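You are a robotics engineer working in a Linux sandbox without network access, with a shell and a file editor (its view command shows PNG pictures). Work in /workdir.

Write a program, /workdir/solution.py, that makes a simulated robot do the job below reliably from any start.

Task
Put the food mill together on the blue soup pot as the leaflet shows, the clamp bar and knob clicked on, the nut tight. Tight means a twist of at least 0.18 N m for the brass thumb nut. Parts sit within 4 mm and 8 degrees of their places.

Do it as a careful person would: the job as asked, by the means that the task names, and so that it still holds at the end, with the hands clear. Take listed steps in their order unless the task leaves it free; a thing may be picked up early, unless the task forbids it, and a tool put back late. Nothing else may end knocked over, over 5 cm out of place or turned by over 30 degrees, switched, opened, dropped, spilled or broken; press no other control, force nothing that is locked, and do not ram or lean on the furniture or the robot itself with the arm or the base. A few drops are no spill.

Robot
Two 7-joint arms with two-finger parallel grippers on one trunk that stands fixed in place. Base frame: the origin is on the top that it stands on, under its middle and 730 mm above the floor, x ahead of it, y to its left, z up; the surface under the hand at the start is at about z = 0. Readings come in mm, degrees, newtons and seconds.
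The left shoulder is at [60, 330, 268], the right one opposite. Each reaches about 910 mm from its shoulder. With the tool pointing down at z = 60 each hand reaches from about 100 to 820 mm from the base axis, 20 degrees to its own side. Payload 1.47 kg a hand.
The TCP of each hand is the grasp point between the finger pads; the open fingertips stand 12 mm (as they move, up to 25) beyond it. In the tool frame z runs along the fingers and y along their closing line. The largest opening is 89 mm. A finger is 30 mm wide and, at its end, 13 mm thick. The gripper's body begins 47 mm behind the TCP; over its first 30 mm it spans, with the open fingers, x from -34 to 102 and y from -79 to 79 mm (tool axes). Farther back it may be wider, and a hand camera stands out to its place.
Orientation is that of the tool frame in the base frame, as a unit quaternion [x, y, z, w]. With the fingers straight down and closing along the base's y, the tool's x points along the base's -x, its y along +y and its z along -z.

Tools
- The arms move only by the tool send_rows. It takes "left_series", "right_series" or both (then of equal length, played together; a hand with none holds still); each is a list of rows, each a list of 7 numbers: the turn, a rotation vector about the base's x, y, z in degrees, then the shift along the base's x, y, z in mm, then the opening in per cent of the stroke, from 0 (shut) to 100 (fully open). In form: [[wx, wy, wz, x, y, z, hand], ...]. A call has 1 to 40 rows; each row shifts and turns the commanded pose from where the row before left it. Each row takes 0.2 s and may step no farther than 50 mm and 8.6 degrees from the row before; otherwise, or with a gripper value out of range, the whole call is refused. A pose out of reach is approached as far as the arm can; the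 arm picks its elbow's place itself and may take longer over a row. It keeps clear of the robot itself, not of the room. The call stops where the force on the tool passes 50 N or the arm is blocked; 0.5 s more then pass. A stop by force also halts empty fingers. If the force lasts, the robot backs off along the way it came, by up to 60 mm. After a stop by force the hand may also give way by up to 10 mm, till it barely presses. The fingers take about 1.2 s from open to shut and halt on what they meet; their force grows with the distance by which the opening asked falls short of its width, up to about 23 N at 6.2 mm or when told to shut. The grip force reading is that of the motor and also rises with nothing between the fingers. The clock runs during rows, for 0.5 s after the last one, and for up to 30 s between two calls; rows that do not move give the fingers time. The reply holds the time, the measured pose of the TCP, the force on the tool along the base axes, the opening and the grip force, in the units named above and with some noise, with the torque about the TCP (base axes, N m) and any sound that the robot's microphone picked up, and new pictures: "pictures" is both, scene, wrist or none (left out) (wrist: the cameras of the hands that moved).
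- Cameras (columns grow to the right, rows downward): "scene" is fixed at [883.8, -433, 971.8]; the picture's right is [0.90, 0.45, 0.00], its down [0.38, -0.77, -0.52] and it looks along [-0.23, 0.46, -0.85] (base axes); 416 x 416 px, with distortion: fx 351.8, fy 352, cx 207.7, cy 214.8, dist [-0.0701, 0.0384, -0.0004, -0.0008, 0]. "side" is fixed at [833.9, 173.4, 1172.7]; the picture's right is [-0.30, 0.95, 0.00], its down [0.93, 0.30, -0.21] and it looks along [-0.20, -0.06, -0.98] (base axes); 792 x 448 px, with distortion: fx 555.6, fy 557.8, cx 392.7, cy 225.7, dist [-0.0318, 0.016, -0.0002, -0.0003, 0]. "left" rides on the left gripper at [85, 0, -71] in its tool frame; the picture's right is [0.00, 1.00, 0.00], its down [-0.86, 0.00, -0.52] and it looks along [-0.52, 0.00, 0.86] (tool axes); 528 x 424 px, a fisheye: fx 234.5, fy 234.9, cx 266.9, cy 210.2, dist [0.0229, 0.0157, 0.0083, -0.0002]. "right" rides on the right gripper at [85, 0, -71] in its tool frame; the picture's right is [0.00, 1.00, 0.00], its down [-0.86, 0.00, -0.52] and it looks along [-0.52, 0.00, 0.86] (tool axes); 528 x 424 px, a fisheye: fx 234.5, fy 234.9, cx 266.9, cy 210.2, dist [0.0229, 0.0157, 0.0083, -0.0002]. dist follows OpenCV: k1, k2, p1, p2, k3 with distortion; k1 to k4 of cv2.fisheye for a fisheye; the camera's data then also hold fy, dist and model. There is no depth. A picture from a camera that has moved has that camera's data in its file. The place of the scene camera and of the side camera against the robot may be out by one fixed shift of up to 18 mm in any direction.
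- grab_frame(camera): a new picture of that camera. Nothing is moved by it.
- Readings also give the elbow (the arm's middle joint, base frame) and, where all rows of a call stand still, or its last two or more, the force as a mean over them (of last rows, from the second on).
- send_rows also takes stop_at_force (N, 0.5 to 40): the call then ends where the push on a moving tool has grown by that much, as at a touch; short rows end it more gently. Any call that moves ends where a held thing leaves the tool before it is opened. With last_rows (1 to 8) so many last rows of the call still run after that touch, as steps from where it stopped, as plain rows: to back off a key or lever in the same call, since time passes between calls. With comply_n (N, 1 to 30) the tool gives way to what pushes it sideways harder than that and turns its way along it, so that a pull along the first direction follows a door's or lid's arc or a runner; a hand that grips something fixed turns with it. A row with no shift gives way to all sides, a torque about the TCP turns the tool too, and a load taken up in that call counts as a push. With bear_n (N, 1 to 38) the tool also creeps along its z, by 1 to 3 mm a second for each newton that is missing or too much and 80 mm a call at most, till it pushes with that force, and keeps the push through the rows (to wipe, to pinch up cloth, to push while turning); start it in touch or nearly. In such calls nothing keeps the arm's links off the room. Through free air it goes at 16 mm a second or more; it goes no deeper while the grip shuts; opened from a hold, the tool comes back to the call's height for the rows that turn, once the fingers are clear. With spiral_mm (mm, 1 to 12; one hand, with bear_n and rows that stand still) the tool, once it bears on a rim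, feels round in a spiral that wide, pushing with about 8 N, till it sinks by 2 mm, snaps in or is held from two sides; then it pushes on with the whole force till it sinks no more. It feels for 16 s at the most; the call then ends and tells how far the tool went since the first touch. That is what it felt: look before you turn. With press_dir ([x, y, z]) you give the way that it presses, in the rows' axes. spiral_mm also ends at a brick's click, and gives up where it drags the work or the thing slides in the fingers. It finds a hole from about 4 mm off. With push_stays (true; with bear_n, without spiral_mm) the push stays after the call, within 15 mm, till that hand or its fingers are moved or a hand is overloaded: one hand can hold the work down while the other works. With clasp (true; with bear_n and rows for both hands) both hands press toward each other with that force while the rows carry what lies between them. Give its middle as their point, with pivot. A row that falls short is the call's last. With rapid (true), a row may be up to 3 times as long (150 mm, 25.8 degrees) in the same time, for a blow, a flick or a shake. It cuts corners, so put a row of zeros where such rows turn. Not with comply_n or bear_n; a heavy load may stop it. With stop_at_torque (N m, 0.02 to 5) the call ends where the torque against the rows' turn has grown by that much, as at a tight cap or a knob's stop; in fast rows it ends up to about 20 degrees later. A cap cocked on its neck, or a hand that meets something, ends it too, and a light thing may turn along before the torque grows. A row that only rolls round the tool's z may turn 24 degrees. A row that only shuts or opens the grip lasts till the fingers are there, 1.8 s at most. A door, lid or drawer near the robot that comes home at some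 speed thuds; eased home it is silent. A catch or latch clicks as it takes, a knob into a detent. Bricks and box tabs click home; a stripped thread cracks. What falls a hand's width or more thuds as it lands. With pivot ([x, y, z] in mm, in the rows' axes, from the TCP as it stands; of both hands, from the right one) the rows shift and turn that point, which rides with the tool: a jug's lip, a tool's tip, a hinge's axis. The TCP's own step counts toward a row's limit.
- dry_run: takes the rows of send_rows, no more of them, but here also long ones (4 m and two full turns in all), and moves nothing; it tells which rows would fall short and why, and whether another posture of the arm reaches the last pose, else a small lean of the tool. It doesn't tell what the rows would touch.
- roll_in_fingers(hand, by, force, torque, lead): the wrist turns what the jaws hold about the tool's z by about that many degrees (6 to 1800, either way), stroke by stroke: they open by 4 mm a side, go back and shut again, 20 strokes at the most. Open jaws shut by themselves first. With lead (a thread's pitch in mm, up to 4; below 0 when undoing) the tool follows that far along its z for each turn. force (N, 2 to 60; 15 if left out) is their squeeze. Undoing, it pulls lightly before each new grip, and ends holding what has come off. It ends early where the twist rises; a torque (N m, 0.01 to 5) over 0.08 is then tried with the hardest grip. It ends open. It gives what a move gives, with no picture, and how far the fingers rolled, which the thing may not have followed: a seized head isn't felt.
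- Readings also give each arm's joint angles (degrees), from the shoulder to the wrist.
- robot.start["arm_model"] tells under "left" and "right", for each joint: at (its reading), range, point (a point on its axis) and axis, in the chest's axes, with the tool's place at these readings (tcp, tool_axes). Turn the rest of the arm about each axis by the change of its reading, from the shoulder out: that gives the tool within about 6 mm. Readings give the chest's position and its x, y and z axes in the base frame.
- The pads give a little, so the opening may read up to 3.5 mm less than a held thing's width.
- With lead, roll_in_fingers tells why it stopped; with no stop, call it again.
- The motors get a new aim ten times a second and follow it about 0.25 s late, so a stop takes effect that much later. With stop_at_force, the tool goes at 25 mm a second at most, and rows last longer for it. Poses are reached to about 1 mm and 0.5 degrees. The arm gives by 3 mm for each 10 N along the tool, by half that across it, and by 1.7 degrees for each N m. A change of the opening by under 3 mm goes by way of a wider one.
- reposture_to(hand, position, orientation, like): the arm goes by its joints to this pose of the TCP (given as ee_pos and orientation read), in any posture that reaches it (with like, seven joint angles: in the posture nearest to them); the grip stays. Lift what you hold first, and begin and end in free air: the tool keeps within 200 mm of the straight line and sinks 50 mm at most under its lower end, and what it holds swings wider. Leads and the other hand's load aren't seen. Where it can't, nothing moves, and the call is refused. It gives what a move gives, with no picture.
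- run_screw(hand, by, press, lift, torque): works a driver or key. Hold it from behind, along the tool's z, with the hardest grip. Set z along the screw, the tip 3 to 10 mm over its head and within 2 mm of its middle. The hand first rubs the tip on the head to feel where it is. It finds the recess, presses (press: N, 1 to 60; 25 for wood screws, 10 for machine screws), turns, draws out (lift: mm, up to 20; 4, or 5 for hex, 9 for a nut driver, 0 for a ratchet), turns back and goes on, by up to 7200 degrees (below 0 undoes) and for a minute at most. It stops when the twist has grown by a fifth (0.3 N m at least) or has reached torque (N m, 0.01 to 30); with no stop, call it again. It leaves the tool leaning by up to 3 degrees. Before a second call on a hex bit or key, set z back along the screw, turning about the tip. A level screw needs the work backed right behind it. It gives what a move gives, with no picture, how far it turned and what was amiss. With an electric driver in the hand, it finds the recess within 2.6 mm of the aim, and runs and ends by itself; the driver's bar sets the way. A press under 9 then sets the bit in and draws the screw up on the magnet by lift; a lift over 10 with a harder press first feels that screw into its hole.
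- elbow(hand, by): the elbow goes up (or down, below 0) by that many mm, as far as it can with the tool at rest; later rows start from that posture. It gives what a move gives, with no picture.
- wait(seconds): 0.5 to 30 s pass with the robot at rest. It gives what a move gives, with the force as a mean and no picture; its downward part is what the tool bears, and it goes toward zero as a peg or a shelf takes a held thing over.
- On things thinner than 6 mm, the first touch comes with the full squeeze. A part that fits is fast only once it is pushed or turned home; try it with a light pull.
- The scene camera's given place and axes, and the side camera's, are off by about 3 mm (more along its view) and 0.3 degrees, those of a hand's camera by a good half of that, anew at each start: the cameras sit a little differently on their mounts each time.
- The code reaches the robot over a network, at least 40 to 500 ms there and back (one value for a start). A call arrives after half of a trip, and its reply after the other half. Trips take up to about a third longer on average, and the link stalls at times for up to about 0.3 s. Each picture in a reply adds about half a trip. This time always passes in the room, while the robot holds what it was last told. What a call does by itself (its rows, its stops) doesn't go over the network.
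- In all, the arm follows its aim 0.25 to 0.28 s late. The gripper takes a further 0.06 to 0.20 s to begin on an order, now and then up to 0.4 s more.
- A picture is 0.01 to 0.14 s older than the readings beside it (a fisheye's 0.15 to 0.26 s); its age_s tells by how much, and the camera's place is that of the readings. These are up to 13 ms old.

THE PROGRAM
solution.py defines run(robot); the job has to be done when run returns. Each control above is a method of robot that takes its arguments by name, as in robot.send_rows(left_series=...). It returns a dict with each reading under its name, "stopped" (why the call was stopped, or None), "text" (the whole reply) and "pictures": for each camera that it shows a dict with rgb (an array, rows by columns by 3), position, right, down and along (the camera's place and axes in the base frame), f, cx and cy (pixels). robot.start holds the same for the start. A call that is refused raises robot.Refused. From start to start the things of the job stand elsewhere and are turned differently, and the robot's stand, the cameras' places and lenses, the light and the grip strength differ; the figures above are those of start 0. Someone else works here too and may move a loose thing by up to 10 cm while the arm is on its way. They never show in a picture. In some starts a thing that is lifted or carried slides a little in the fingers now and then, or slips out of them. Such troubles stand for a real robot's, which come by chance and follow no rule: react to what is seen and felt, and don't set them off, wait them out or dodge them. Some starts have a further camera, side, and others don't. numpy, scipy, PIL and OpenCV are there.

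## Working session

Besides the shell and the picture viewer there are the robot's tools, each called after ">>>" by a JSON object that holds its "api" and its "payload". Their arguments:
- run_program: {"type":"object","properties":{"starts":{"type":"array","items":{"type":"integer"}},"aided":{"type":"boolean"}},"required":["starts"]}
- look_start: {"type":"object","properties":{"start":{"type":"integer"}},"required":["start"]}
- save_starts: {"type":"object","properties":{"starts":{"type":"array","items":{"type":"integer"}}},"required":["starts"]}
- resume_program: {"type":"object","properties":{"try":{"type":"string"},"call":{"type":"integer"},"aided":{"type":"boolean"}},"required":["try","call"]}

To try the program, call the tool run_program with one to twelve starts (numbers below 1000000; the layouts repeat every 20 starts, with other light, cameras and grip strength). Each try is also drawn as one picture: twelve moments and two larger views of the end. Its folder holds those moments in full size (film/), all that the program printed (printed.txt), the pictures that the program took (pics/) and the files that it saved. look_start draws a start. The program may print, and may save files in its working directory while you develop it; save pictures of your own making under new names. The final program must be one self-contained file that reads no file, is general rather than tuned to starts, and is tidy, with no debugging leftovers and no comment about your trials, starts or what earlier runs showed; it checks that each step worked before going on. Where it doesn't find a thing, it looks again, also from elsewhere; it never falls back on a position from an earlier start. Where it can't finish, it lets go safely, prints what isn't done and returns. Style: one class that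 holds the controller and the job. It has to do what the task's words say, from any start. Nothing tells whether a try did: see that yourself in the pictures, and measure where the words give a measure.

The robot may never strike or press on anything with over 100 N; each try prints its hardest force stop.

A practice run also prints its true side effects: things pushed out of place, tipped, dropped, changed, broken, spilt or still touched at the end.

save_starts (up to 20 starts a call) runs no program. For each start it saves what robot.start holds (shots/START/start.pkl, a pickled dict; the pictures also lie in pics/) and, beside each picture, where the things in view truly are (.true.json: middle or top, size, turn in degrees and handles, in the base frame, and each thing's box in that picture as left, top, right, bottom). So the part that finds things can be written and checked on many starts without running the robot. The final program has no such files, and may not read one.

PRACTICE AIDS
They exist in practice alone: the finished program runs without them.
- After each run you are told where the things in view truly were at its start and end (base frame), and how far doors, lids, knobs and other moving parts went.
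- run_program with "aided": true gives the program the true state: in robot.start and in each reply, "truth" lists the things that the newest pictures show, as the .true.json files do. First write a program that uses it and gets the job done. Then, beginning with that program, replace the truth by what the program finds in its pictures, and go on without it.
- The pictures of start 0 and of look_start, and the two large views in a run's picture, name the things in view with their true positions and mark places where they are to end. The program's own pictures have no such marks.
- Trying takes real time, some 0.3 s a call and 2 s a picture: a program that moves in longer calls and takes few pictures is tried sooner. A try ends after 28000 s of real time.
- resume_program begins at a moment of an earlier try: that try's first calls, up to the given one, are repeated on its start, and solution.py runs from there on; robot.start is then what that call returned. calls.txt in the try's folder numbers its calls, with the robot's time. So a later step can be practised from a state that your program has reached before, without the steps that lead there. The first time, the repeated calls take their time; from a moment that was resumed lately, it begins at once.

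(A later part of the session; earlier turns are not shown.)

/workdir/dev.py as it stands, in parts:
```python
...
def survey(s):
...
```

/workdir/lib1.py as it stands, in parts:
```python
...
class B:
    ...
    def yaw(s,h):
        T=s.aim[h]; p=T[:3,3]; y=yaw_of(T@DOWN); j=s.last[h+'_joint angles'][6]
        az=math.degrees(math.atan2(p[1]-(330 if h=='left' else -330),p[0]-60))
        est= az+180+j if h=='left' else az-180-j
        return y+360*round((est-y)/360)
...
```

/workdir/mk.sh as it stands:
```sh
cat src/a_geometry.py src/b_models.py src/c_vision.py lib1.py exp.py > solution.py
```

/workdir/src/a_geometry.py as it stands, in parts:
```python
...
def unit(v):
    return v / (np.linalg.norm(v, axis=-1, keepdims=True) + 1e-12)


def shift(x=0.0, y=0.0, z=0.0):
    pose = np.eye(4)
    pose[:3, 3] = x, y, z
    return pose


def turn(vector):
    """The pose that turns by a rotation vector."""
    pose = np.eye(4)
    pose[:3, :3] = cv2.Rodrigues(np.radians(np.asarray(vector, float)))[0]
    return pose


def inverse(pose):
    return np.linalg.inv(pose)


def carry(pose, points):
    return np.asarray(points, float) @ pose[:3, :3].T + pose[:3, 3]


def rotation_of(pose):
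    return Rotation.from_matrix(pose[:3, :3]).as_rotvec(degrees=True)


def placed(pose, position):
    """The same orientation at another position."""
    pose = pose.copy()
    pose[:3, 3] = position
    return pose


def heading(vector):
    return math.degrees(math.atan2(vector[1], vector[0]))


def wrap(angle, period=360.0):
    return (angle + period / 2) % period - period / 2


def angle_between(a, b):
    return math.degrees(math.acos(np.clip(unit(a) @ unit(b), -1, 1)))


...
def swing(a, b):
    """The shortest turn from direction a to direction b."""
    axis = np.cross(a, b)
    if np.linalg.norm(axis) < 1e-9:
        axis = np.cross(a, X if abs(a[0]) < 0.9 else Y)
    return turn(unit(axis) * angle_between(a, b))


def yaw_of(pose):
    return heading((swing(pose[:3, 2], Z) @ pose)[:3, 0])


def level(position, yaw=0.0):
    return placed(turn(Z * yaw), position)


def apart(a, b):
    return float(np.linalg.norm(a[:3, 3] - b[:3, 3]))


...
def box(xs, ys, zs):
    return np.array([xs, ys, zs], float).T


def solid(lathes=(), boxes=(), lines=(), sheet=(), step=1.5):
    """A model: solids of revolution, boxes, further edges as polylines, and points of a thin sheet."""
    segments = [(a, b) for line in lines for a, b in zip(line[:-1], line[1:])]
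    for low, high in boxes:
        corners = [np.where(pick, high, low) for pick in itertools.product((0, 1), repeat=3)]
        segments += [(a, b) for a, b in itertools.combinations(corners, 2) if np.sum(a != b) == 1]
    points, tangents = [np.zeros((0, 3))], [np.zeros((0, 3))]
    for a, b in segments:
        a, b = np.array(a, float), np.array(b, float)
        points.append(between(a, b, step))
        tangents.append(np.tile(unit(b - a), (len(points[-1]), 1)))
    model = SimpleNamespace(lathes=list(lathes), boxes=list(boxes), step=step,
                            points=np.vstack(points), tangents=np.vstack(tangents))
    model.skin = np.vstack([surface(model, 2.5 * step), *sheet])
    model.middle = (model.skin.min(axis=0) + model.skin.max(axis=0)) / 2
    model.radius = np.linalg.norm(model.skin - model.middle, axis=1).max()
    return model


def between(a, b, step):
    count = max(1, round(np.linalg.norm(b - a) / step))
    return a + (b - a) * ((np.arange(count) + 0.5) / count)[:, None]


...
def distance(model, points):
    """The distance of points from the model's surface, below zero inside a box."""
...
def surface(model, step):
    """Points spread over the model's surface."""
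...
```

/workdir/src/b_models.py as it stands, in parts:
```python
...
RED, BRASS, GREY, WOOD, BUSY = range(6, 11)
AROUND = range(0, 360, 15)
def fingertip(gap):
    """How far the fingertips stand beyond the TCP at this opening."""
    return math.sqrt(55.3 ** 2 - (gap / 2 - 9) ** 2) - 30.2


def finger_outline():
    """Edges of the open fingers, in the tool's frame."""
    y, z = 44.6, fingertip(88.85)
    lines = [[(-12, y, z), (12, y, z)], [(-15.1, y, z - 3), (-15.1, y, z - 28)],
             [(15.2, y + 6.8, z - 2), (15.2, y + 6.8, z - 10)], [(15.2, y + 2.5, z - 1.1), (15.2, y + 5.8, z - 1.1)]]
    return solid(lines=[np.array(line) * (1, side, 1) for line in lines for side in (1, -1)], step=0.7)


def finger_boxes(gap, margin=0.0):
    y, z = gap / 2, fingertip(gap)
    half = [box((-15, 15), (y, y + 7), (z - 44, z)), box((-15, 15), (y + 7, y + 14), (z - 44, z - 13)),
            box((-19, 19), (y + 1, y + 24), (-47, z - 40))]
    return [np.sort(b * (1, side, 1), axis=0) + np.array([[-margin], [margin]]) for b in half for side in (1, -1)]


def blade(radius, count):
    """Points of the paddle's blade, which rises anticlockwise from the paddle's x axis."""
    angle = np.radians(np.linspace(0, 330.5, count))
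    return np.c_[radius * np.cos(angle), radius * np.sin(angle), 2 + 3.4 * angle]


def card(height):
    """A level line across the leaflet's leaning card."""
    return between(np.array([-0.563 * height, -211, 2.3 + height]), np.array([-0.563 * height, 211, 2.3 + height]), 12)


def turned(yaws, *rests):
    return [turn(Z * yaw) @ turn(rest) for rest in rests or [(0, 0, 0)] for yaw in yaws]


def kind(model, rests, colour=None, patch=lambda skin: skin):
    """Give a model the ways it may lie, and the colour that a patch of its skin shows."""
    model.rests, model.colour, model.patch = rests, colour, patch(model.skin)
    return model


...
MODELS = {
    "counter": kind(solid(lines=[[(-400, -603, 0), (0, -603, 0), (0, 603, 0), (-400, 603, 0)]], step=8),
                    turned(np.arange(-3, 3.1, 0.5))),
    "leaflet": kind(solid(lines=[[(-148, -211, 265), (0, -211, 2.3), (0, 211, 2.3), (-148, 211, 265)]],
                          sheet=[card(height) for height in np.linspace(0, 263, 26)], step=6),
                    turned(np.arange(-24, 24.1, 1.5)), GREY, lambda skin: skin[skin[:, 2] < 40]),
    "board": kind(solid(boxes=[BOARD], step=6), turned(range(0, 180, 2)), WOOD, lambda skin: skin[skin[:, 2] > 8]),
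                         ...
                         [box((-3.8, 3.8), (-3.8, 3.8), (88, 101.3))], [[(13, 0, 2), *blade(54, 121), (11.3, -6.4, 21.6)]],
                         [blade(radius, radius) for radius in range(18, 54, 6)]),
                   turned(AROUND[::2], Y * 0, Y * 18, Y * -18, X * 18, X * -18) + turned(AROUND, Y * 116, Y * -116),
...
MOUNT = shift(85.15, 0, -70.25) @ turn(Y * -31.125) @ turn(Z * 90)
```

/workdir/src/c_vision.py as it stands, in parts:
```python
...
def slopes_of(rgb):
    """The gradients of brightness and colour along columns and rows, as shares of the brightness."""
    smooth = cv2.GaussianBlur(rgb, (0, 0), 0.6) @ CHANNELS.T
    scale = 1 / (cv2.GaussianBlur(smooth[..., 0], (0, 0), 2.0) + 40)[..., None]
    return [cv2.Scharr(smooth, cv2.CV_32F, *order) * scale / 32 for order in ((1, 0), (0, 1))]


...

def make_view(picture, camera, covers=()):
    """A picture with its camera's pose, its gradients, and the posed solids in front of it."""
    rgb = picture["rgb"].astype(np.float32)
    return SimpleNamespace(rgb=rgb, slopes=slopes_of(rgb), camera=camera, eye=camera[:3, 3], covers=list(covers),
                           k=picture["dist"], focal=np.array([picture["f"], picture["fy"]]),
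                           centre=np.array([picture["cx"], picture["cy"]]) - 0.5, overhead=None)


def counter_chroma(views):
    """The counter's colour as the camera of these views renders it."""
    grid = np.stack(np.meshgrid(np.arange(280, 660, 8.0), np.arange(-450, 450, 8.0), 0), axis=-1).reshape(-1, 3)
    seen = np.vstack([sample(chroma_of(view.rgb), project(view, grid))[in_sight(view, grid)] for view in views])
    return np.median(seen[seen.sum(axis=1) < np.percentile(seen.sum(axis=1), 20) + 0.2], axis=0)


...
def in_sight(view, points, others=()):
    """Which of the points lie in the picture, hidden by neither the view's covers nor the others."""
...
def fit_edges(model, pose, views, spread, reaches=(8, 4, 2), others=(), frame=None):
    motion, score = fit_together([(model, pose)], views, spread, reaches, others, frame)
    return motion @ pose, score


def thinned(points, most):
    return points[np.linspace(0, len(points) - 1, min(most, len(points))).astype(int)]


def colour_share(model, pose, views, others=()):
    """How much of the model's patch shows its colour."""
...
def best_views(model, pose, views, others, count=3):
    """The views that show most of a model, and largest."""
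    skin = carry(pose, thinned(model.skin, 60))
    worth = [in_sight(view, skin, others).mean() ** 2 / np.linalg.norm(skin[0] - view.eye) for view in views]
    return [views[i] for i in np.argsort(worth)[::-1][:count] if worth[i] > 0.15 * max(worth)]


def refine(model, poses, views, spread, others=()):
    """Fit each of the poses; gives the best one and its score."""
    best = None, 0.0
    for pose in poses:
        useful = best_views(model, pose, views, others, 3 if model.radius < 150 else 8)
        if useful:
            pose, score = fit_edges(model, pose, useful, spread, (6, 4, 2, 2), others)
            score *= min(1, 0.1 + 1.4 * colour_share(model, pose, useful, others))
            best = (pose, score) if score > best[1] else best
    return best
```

```bash
cd /workdir; export OMP_NUM_THREADS=1; cat > t13.py <<'E'
from dev import *
names=set()
for s in range(20):
    for f in glob.glob(f'shots/{s}/pics/*.true.json'):
        d=json.load(open(f)); 
        for t in (d if isinstance(d,list) else d.get('things',d.get('truth'))): names.add(t['name'])
print(names)
for s,n in((18,'pot'),(2,'crank'),(2,'pot'),(5,'pot')):
    V,T,P=survey(s); t=T[n]; m=MODELS[n]
    print(s,n,t)
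    for v,p in zip(V,P):
        tt=[q for q in p['truth'] if q['name']==t['name']]
        T0=level([*t['centre'][:2],t['foot_top_z'][0]],t['yaw'])@shift({'crank':-30.5}.get(n,0))
        if in_sight(v,carry(T0,m.skin)).mean()<.6: continue
        T1,sc=fit_edges(m,T0,[v],(6,6,.01,.01,.01,3),(10,6,3,2))
        print('  ',p['hand'],p['tool'][:3,3],p['age_s'],(T1-T0)[:3,3],round(sc,2),tt[0]['centre'] if tt else None,np.array(p['joints']).round(0))
E
python3 t13.py; ls runs/009_start8/film
```

```text
{'coil spring', 'sieve disc', 'mill hopper', 'mill paddle', 'crank arm', 'crank knob', 'beech board', 'enamel soup pot', 'leaflet', 'brass thumb nut', 'clamp bar'}
18 pot {'name': 'enamel soup pot', 'centre': [660.0, -37.0, 45.0], 'size': [142.0, 142.0, 90.0], 'yaw': 162.0, 'tilt': 0, 'foot_top_z': [0.0, 90.0]}
   right [ 495.  -114.7  290.4] 0.24 [ 2.55 -6.68  0.  ] 0.79 [660.0, -37.0, 45.0] [ 76.   2. -51. 105.   2.  74. -66.]
2 crank {'name': 'crank arm', 'centre': [679.0, 8.0, 15.0], 'size': [83.0, 22.0, 30.0], 'yaw': -153.0, 'tilt': 0, 'foot_top_z': [0.0, 30.0]}
   left [349.2 177.2 350.8] 0.233 [-1.94  1.49 -0.  ] 0.41 [679.0, 8.0, 15.0] [  62.  -33.  -24.  124.  -13.   87. -138.]
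   right [ 429.7 -172.3  297. ] 0.177 [-1.94  0.02 -0.  ] 0.45 [679.0, 8.0, 15.0] [  82.  -25.  -49.  120.  -19.   77. -140.]
   left [560.6 200.6 290.9] 0.226 [-1.3   0.48 -0.  ] 0.54 [679.0, 8.0, 15.0] [ 46.   9. -34.  97.   5.  75. -80.]
   right [ 494.5 -111.9  288.3] 0.189 [-6.07  7.2  -0.  ] 0.5 [679.0, 8.0, 15.0] [ 74.   2. -48. 106.   2.  73. -65.]
2 pot {'name': 'enamel soup pot', 'centre': [498.0, -75.0, 45.0], 'size': [142.0, 142.0, 90.0], 'yaw': 96.0, 'tilt': 0, 'foot_top_z': [0.0, 90.0]}
   left [349.2 177.2 350.8] 0.233 [ 1.53 -1.49 -0.  ] 0.5 [498.0, -75.0, 45.0] [  62.  -33.  -24.  124.  -13.   87. -138.]
   right [ 429.7 -172.3  297. ] 0.177 [-0.06  0.54 -0.  ] 0.62 [498.0, -75.0, 45.0] [  82.  -25.  -49.  120.  -19.   77. -140.]
   right [ 494.5 -111.9  288.3] 0.189 [-3.89  5.49 -0.  ] 0.85 [498.0, -75.0, 45.0] [ 74.   2. -48. 106.   2.  73. -65.]
5 pot {'name': 'enamel soup pot', 'centre': [441.0, 10.0, 45.0], 'size': [142.0, 142.0, 90.0], 'yaw': 6.0, 'tilt': 0, 'foot_top_z': [0.0, 90.0]}
   left [337.3 199.3 360. ] 0.206 [ 1.89 -2.11 -0.  ] 0.55 [441.0, 10.0, 45.0] [  61.  -37.  -24.  124.  -14.   90. -139.]
   right [ 433.9 -160.6  280.6] 0.231 [-1.72 -0.55  0.  ] 0.67 [441.0, 10.0, 45.0] [  83.  -22.  -51.  121.  -18.   74. -140.]
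   right [490.7 -99.3 289.5] 0.236 [-0.63 -0.46  0.  ] 0.84 [441.0, 10.0, 45.0] [ 74.   3. -46. 105.   2.  74. -63.]
00_236s.png
01_249s.png
02_277s.png
03_292s.png
04_309s.png
05_329s.png
06_404s.png
07_457s.png
08_509s.png
09_562s.png
10_667s.png
11_669s.png
```

View /workdir/runs/009_start8/film/06_404s.png

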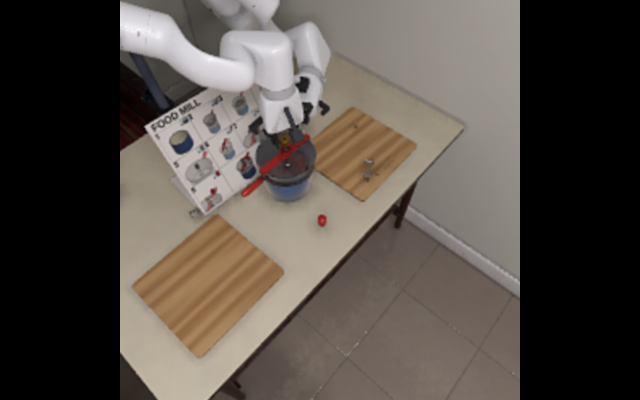

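```bash
cd /workdir; tail -3 runs/010_start2/calls.txt | cut -c1-400; tail -2 runs/011_start18/calls.txt | cut -c1-300; python3 -c "
from dev import *
for s in range(20):
    V,T,P=survey(s); print(s,[np.array(p['joints']).round(0).astype(int).tolist() for p in P[2:6]])
" | head -8
```

```text
1 3.2 s send_rows
2 5.5 s send_rows
3 7.6 s send_rows
2 5.4 s send_rows
3 7.4 s send_rows
0 [[29, 8, -16, 98, 2, 75, -77], [51, -21, -60, 116, -18, 75, -92], [20, -12, -24, 119, -5, 73, -92], [60, 13, -60, 98, 12, 76, -93]]
1 [[64, 12, -55, 98, 10, 76, -83], [10, -10, -25, 117, -4, 73, -104], [57, -21, -55, 118, -18, 75, -82], [19, 7, -14, 99, 2, 75, -86]]
2 [[46, 9, -34, 97, 5, 75, -80], [52, -22, -61, 116, -19, 76, -92], [40, -15, -42, 118, -10, 74, -88], [60, 12, -60, 98, 11, 76, -92]]
3 [[37, 8, -24, 98, 3, 75, -78], [28, -13, -42, 116, -9, 73, -100], [27, -13, -31, 118, -7, 73, -91], [36, 8, -32, 99, 4, 74, -88]]
4 [[51, 9, -40, 98, 6, 75, -80], [-70, -14, 48, 116, 11, 74, -117], [46, -17, -47, 118, -13, 74, -86], [-53, 15, 66, 98, -14, 76, -74]]
5 [[46, 9, -34, 98, 5, 75, -79], [51, -21, -60, 116, -19, 76, -92], [39, -15, -41, 118, -10, 73, -88], [59, 12, -59, 98, 10, 75, -92]]
6 [[64, 12, -55, 98, 10, 76, -83], [28, -13, -42, 117, -9, 73, -100], [57, -21, -56, 117, -18, 76, -82], [36, 7, -32, 99, 4, 75, -87]]
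7 [[77, 19, -72, 98, 19, 77, -89], [5, -10, -21, 117, -4, 72, -104], [108, 22, -124, 118, 19, 76, -113], [15, 6, -10, 100, 1, 74, -85]]
```

```bash
cd /workdir; df -h . | tail -1; ls runs/009_start8/pics | head -8; cat runs/009_start8/calls.txt | head -5; grep -h -i -r "heard" runs/*/printed.txt | sort | uniq -c; python3 -c "
import numpy, cv2, scipy, sys; print(numpy.__version__, cv2.__version__, scipy.__version__, sys.version)"; cat runs/010_start0/pics/$(ls runs/010_start0/pics | grep json | sed -n 6p)
```

```text
/dev/vda        252G  1.9G   80G   3% /
214_right.json
214_right.png
215_left.json
215_left.png
217_right.json
217_right.png
223_left.json
223_left.png
1 1.1 s send_rows
2 2.5 s send_rows
3 3.6 s send_rows
4 6.8 s send_rows
5 7.7 s send_rows
      1    ! heard: snap
2.3.5 4.12.0 1.16.1 3.13.15 (main, Aug  5 2026, 12:25:43) [GCC 15.3.0]
{"position": [469.8, -376.5, 360.6], "right": [1.0, 0.0023, 0.0049], "down": [-0.0005, -0.8563, 0.5164], "along": [0.0054, -0.5164, -0.8563], "f": 234.5, "cx": 266.9, "cy": 210.2, "fy": 234.9, "dist": [0.0229, 0.0157, 0.0083, -0.0002], "model": "fisheye", "age_s": 0.18}
```

```bash
cd /workdir; python3 - <<'E'
import re
def sub(f,a,b):
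    s=open(f).read(); assert s.count(a)==1,(f,a,s.count(a)); open(f,'w').write(s.replace(a,b))
A,B,C='src/a_geometry.py','src/b_models.py','src/c_vision.py'
sub(A,"surface(model, 2.5 * step), *sheet","surface(model, min(2.5 * step, 4)), *sheet")
sub(B,'''def card(height):
    """A level line across the leaflet's leaning card."""
    return between(np.array([-0.563 * height, -211, 2.3 + height]), np.array([-0.563 * height, 211, 2.3 + height]), 12)


''','')
sub(B,'''kind(solid(lines=[[(-148, -211, 265), (0, -211, 2.3), (0, 211, 2.3), (-148, 211, 265)]],
                          sheet=[card(height) for height in np.linspace(0, 263, 26)], step=6),
                    turned(np.arange(-24, 24.1, 1.5)), GREY, lambda skin: skin[skin[:, 2] < 40]),''',
'''kind(solid(boxes=[box((-0.5, 0), (-211, 211), (0, 302))], step=6),
                    turned(np.arange(-24, 24.1, 1.5), Y * -29.4), GREY, lambda skin: skin[skin[:, 2] < 45]),''')
sub(B,"[blade(radius, radius) for radius in range(18, 54, 6)]","[blade(radius, 2 * radius) for radius in range(16, 54, 4)]")
sub(C,'''    return np.median(seen[seen.sum(axis=1) < np.percentile(seen.sum(axis=1), 20) + 0.2], axis=0)
''','''    chroma = np.median(seen[seen.sum(axis=1) < np.percentile(seen.sum(axis=1), 20) + 0.2], axis=0)
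    for _ in range(8):
        chroma = np.average(seen, axis=0, weights=np.exp(-((seen - chroma) ** 2).sum(axis=1) / 0.04 ** 2) + 1e-12)
    return chroma
''')
sub(C,'''def make_view(picture, camera, covers=()):
    """A picture with its camera's pose, its gradients, and the posed solids in front of it."""
    rgb = picture["rgb"].astype(np.float32)
    return SimpleNamespace(rgb=rgb, slopes=slopes_of(rgb), camera=camera, eye=camera[:3, 3], covers=list(covers),
                           k=picture["dist"], focal=np.array([picture["f"], picture["fy"]]),
                           centre=np.array([picture["cx"], picture["cy"]]) - 0.5, overhead=None)
''','''def make_view(picture, tool, mount, gap=None):
    """A hand camera's picture with its pose, its gradients, and the posed solids that cover part of it."""
    rgb, camera = picture["rgb"].astype(np.float32), tool @ mount
    covers = [] if gap is None else [(solid(boxes=finger_boxes(gap, 1), step=50), tool)]
    return SimpleNamespace(rgb=rgb, slopes=slopes_of(rgb), tool=tool, camera=camera, eye=camera[:3, 3], covers=covers,
                           k=picture["dist"], focal=np.array([picture["f"], picture["fy"]]),
                           centre=np.array([picture["cx"], picture["cy"]]) - 0.5, overhead=None)


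def find_mount(pictures):
    """How a hand's camera sits on its tool, from pictures of the open fingers."""
    views = [make_view(picture, shift(), MOUNT) for picture in pictures]
    offset, _ = fit_edges(finger_outline(), shift(), views, (3, 3, 3, 0.1, 0.1, 0.15), (10, 4, 2, 2))
    return inverse(offset) @ MOUNT
''')
sub(C,'''def refine(model, poses, views, spread, others=()):
    """Fit each of the poses; gives the best one and its score."""
    best = None, 0.0
    for pose in poses:
        useful = best_views(model, pose, views, others, 3 if model.radius < 150 else 8)
        if useful:
            pose, score = fit_edges(model, pose, useful, spread, (6, 4, 2, 2), others)
            score *= min(1, 0.1 + 1.4 * colour_share(model, pose, useful, others))
            best = (pose, score) if score > best[1] else best
    return best
''','''def refine(model, poses, views, spread, others=(), plausible=lambda pose: True):
    """Fit each of the poses; gives the best plausible one and its score."""
    best = None, 0.0
    for pose in poses:
        useful = best_views(model, pose, views, others, 3 if model.radius < 150 else 8)
        if useful:
            pose, score = fit_edges(model, pose, useful, spread, (6, 4, 2, 2), others)
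            share = colour_share(model, pose, useful, others)
            score *= min(1, 0.15 + share * (2.5 if model.colour == GREY else 1.4))
            best = (pose, score) if score > best[1] and plausible(pose) else best
    return best
''')
E
cat > src/d_planning.py <<'E'


# ------------------------------------------------------------------------------------- planning

HANDS = {"left": 1, "right": -1}
DOWN = turn(Y * 180)
CELL, CORNER, CELLS = 2.0, np.array([-100.0, -900.0]), (520, 940)
PITCHES = (0, 10, -10, 20, -20, 32, -32, 45, -45, 56, -56, 66, -66)


def part(width, span, frames, base, seat, gates, yaws=AROUND):
    """How a part is held and where it goes.

    It is width thick over a span of the z axis of each of the frames. It sits at seat on its base, at one of the yaws
    against the base; on the way down it is lined up at each of the gates, which are heights above the seat.
    """
    return SimpleNamespace(width=width, span=span, frames=frames, base=base, seat=shift(*seat), gates=gates, yaws=yaws)


RIM = [turn(Z * bearing) @ shift(82, 0, 65) @ turn(Y * 18) @ turn(Z * side)
       for bearing in range(50, 311, 20) for side in (90, -90)]
PARTS = {
    "hopper": part(6, (-28, 4), RIM, "pot", (0, 0, 70.3), (45, 23)),
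    "disc": part(11.6, (4, 24), turned(AROUND), "hopper", (0, 0, 2.5), (90, 8)),
    "paddle": part(12.4, (54, 88), turned(AROUND), "disc", (0, 0, 3.2), (85, 17)),
    "spring": part(19.6, (1, 29), turned(AROUND), "paddle", (0, 0, 31), (100, 86, 61)),
    "bar": part(26.6, (10, 30), turned((0, 180)), "paddle", (0, 0, 54.5), (78, 53, 28, 14)),
    "crank": part(22, (0, 13.8), turned((0, 180)), "paddle", (0, 0, 88), (45, 29, 16)),
    "nut": part(26.6, (0, 15.6), turned(AROUND), "paddle", (0, 0, 109), (26, 8)),
    "knob": part(25.6, (6, 34), turned(AROUND), "crank", (62, 0, 3.5), (48, 30)),
}


def cells(points):
    return tuple(np.clip((points[:, :2] - CORNER) / CELL, 0, np.subtract(CELLS, 1)).astype(int).T)


def terrain(things, wall):
    """A map of the greatest height of the things at each place, with a wall beyond a given y."""
    heights = np.zeros(CELLS, np.float32)
    for model, pose in things:
        points = carry(pose, model.skin).astype(np.float32)
        np.maximum.at(heights, cells(points), points[:, 2])
    heights[:, int((wall - CORNER[1]) / CELL):] = 900
    return cv2.dilate(heights, np.ones((3, 3), np.uint8))


def widened(heights, margin):
    size = 2 * round(margin / CELL) + 1
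    return cv2.dilate(heights, cv2.getStructuringElement(cv2.MORPH_ELLIPSE, (size, size)))


def headroom(heights, points):
    return float((points[:, 2] - heights[cells(points)]).min())


@functools.cache
def gripper(narrow, wide):
    """The room that the gripper takes while its opening goes from narrow to wide, with a margin round its body."""
    fingers = [np.array([np.minimum(a[0], b[0]), np.maximum(a[1], b[1])])
               for a, b in zip(finger_boxes(narrow), finger_boxes(wide))]
    side = max(wide / 2 + 37, 52)
    body = [box((-37, 37), (-side, side), (-150, -45)), box((37, 106), (-36, 36), (-120, -45))]
    model = solid(boxes=fingers + body, step=50)
    model.skin = np.vstack([surface(solid(boxes=fingers[:4], step=50), 4), surface(model, 10)])
    return model


def posture(shoulder, tool):
    """The arm with its elbow up: its stretch, the twist, bend and roll of its wrist, and points under its links."""
    along = tool[:3, 2]
    flange = tool[:3, 3] - 246.8 * along
    fore = unit((flange - shoulder) * (1, 1, 0))
    for _ in range(5):
        out = unit(fore - (fore @ along) * along)
        wrist = flange - 76 * out
        stretch = float(np.linalg.norm(wrist - shoulder))
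        side = unit(np.array([shoulder[1] - wrist[1], wrist[0] - shoulder[0], 0.0]))
        cos = np.clip((297.7 ** 2 + stretch ** 2 - 351.2 ** 2) / (2 * 297.7 * stretch), -1, 1)
        elbow = shoulder + 297.7 * carry(turn(side * -math.degrees(math.acos(cos))), unit(wrist - shoulder))
        fore = carry(turn(side * 12.75), unit(wrist - elbow))
    hinge = np.cross(out, along)
    axes = np.vstack([between(elbow, wrist, 40), wrist, between(flange - 60 * along, flange + 100 * along, 40)])
    skirt = np.array([(0, 0, -60), (45, 0, -40), (-45, 0, -40), (0, 45, -40), (0, -45, -40)])
    return SimpleNamespace(stretch=stretch, elbow=elbow, twist=angle_between(hinge, side), bend=angle_between(fore, along),
                           roll=heading((out @ tool[:3, 0], hinge @ tool[:3, 0])),
                           links=(axes[:, None] + skirt).reshape(-1, 3))


def strain(shoulder, tool, rise, heights):
    """The cost of a tool pose to an arm that must also lift it by rise; infinite where it can't."""
    cost = angle_between(tool[:3, 2], -Z) / 25
    for arm in (posture(shoulder, tool), posture(shoulder, shift(z=rise) @ tool)):
        if not (230 < arm.stretch < 640 and 12 < arm.bend < 150 and arm.twist < 115 and abs(arm.roll) < 160
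                and headroom(heights, arm.links) > 10):
            return math.inf
        cost += max(arm.stretch - 590, 0) / 40 + max(abs(arm.roll) - 110, 0) / 60 + max(30 - arm.bend, 0) / 20
    return cost


@functools.cache
def pad_offsets(name, pitch):
    """The ways to lay the pads over a part's span at this pitch, as (cost, tool's pose in the frame), best first."""
    low, high = PARTS[name].span
    tip = fingertip(PARTS[name].width)
    axis = between(Z * low, Z * high, 0.25)
    options = []
    for slide, depth in itertools.product((0, 5, -5, 10, -10), np.arange((high - low) / 2 + 1.5, -8, -1.5)):
        pose = shift(z=(low + high) / 2) @ turn(Y * pitch) @ DOWN @ shift(slide, 0, depth - tip)
        x, _, z = carry(inverse(pose), axis).T
        contact = 0.25 * np.sum((abs(x) < 14) & (z < tip - 0.5) & (z > tip - 40))
        if contact >= 7:
            options.append((100 / contact + abs(slide) * 0.15 + abs(pitch) / 12 + depth / 50, pose))
    return sorted(options, key=lambda option: option[0])


def plan_move(name, pose, goals, rise, arms, heights):
    """The cheapest grasp that takes a part from its pose to one of the goals, given as (cost, pose), or None.

    arms maps each hand to its shoulder and its tool's present pose.
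    """
    spec, skin = PARTS[name], thinned(MODELS[name].skin, 400)
    best, known = SimpleNamespace(cost=math.inf), {}

    def effort(hand, tool, lift):
        key = hand, lift, (np.rint(tool[:3] * (30, 30, 30, 0.2)) + 0.0).tobytes()
        if key not in known:
            known[key] = strain(arms[hand][0], tool, lift, heights)
        return known[key]

    def clear(tool, play):
        return headroom(heights, carry(tool, gripper(spec.width + 4, spec.width + play).skin)) > 1.2

    for pitch, frame, hand in itertools.product(PITCHES, spec.frames, arms):
        offsets = pad_offsets(name, pitch)
        usual = frame @ offsets[0][1]
        tool = pose @ usual
        if offsets[0][0] >= best.cost or tool[2, 2] > -0.35 or abs(tool[2, 1]) > 0.6:
            continue
        start = effort(hand, tool, 60) + 2 * abs(tool[2, 1]) + apart(tool, arms[hand][1]) / 600
        start += np.linalg.norm(rotation_of(tool @ inverse(arms[hand][1]))) / 180
        if start + offsets[0][0] >= best.cost:
            continue
        ends = [(cost + effort(hand, goal @ usual, rise) + abs(wrap(yaw_of(goal) - yaw_of(pose))) / 360, goal)
                for cost, goal in goals]
        ends = sorted((end for end in ends if end[0] < math.inf), key=lambda end: end[0])
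        for (grip_cost, offset), (play, play_cost) in itertools.product(offsets, ((16, 0), (9, 1.5))) if ends else ():
            grip, cost = frame @ offset, start + grip_cost + play_cost
            if cost + ends[0][0] >= best.cost or not clear(pose @ grip, play):
                continue
            if distance(gripper(spec.width + play, spec.width + play), carry(inverse(grip), skin)).min() < 0.3:
                continue
            for end_cost, goal in ends:
                if cost + end_cost < best.cost and clear(goal @ grip, 12):
                    best = SimpleNamespace(cost=cost + end_cost, hand=hand, grip=grip, gap=spec.width + play, goal=goal)
    return best if best.cost < math.inf else None


def plan_tightening(crank, shoulders, heights):
    """The best way for one hand to turn the nut while the other, lying nearly level, holds the crank's pin."""
    best = SimpleNamespace(cost=math.inf)
    for turner, holder in itertools.permutations(HANDS):
        over = carry(crank, (0, 0, 45))
        twist = level(over, heading(over - shoulders[turner]) + 180) @ DOWN
        for bearing, lean in itertools.product((0, 15, -15, 30, -30), (75, 82)):
            hold = (level(carry(crank, (62, 0, 22)), yaw_of(crank) + bearing) @ turn(Y * lean) @ turn(Z * 180) @ DOWN
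                    @ shift(z=-14))
            cost = strain(shoulders[turner], twist, 20, heights) + abs(bearing) / 15 + (lean - 75) / 10
            for pose in (hold, hold @ shift(z=-60)):
                room = headroom(widened_links(heights), posture(shoulders[holder], pose).links)
                cost += strain(shoulders[holder], pose, 0, heights) + max(60 - room, 0) / 15
            if cost < best.cost and headroom(heights, carry(hold, gripper(30, 30).skin)) > 3:
                best = SimpleNamespace(cost=cost, turner=turner, twist=twist, holder=holder, hold=hold)
    return best


def attitude(tool):
    """A tool's lean from straight down, as a rotation vector, and its yaw."""
    return rotation_of(swing(-Z, tool[:3, 2])), yaw_of(tool @ DOWN)


def route(shoulder, start, roll, goal, points, heights, step):
    """Poses from start, where the wrist stands at roll, to goal, lifted to keep the points and links over the heights."""
    (lean, yaw), (goal_lean, goal_yaw) = attitude(start), attitude(goal)
    expected = posture(shoulder, goal).roll - roll + heading(goal[:3, 3] - shoulder) - heading(start[:3, 3] - shoulder)
    spin = expected + wrap(goal_yaw - yaw - expected)
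    count = math.ceil(max(apart(start, goal) / step, math.hypot(spin, np.linalg.norm(goal_lean - lean)) * 4 / step, 1))
    poses = [placed(turn(lean + (goal_lean - lean) * share) @ turn(Z * (yaw + spin * share)) @ DOWN,
                    start[:3, 3] + (goal - start)[:3, 3] * share) for share in np.linspace(0, 1, count + 1)]
    needed = np.array([pose[2, 3] - min(headroom(heights, np.vstack([carry(pose, points), posture(shoulder, pose).links])), 0)
                       for pose in poses])
    index = np.arange(count + 1)
    for i, pose in enumerate(poses):
        pose[2, 3] = min(max(pose[2, 3], (needed - 0.8 * step * np.maximum(abs(index - i) - 1, 0)).max()), 420)
    return poses + [goal]
E
sed -i 's/headroom(widened_links(heights), /headroom(wide, /; s/^    best = SimpleNamespace(cost=math.inf)\n    for turner/X/' src/d_planning.py
python3 - <<'E'
f='/workdir/src/d_planning.py'; s=open(f).read()
s=s.replace("def plan_tightening(crank, shoulders, heights):","def plan_tightening(crank, shoulders, heights, wide):")
open(f,'w').write(s)
E
```

```text
(no output)
```

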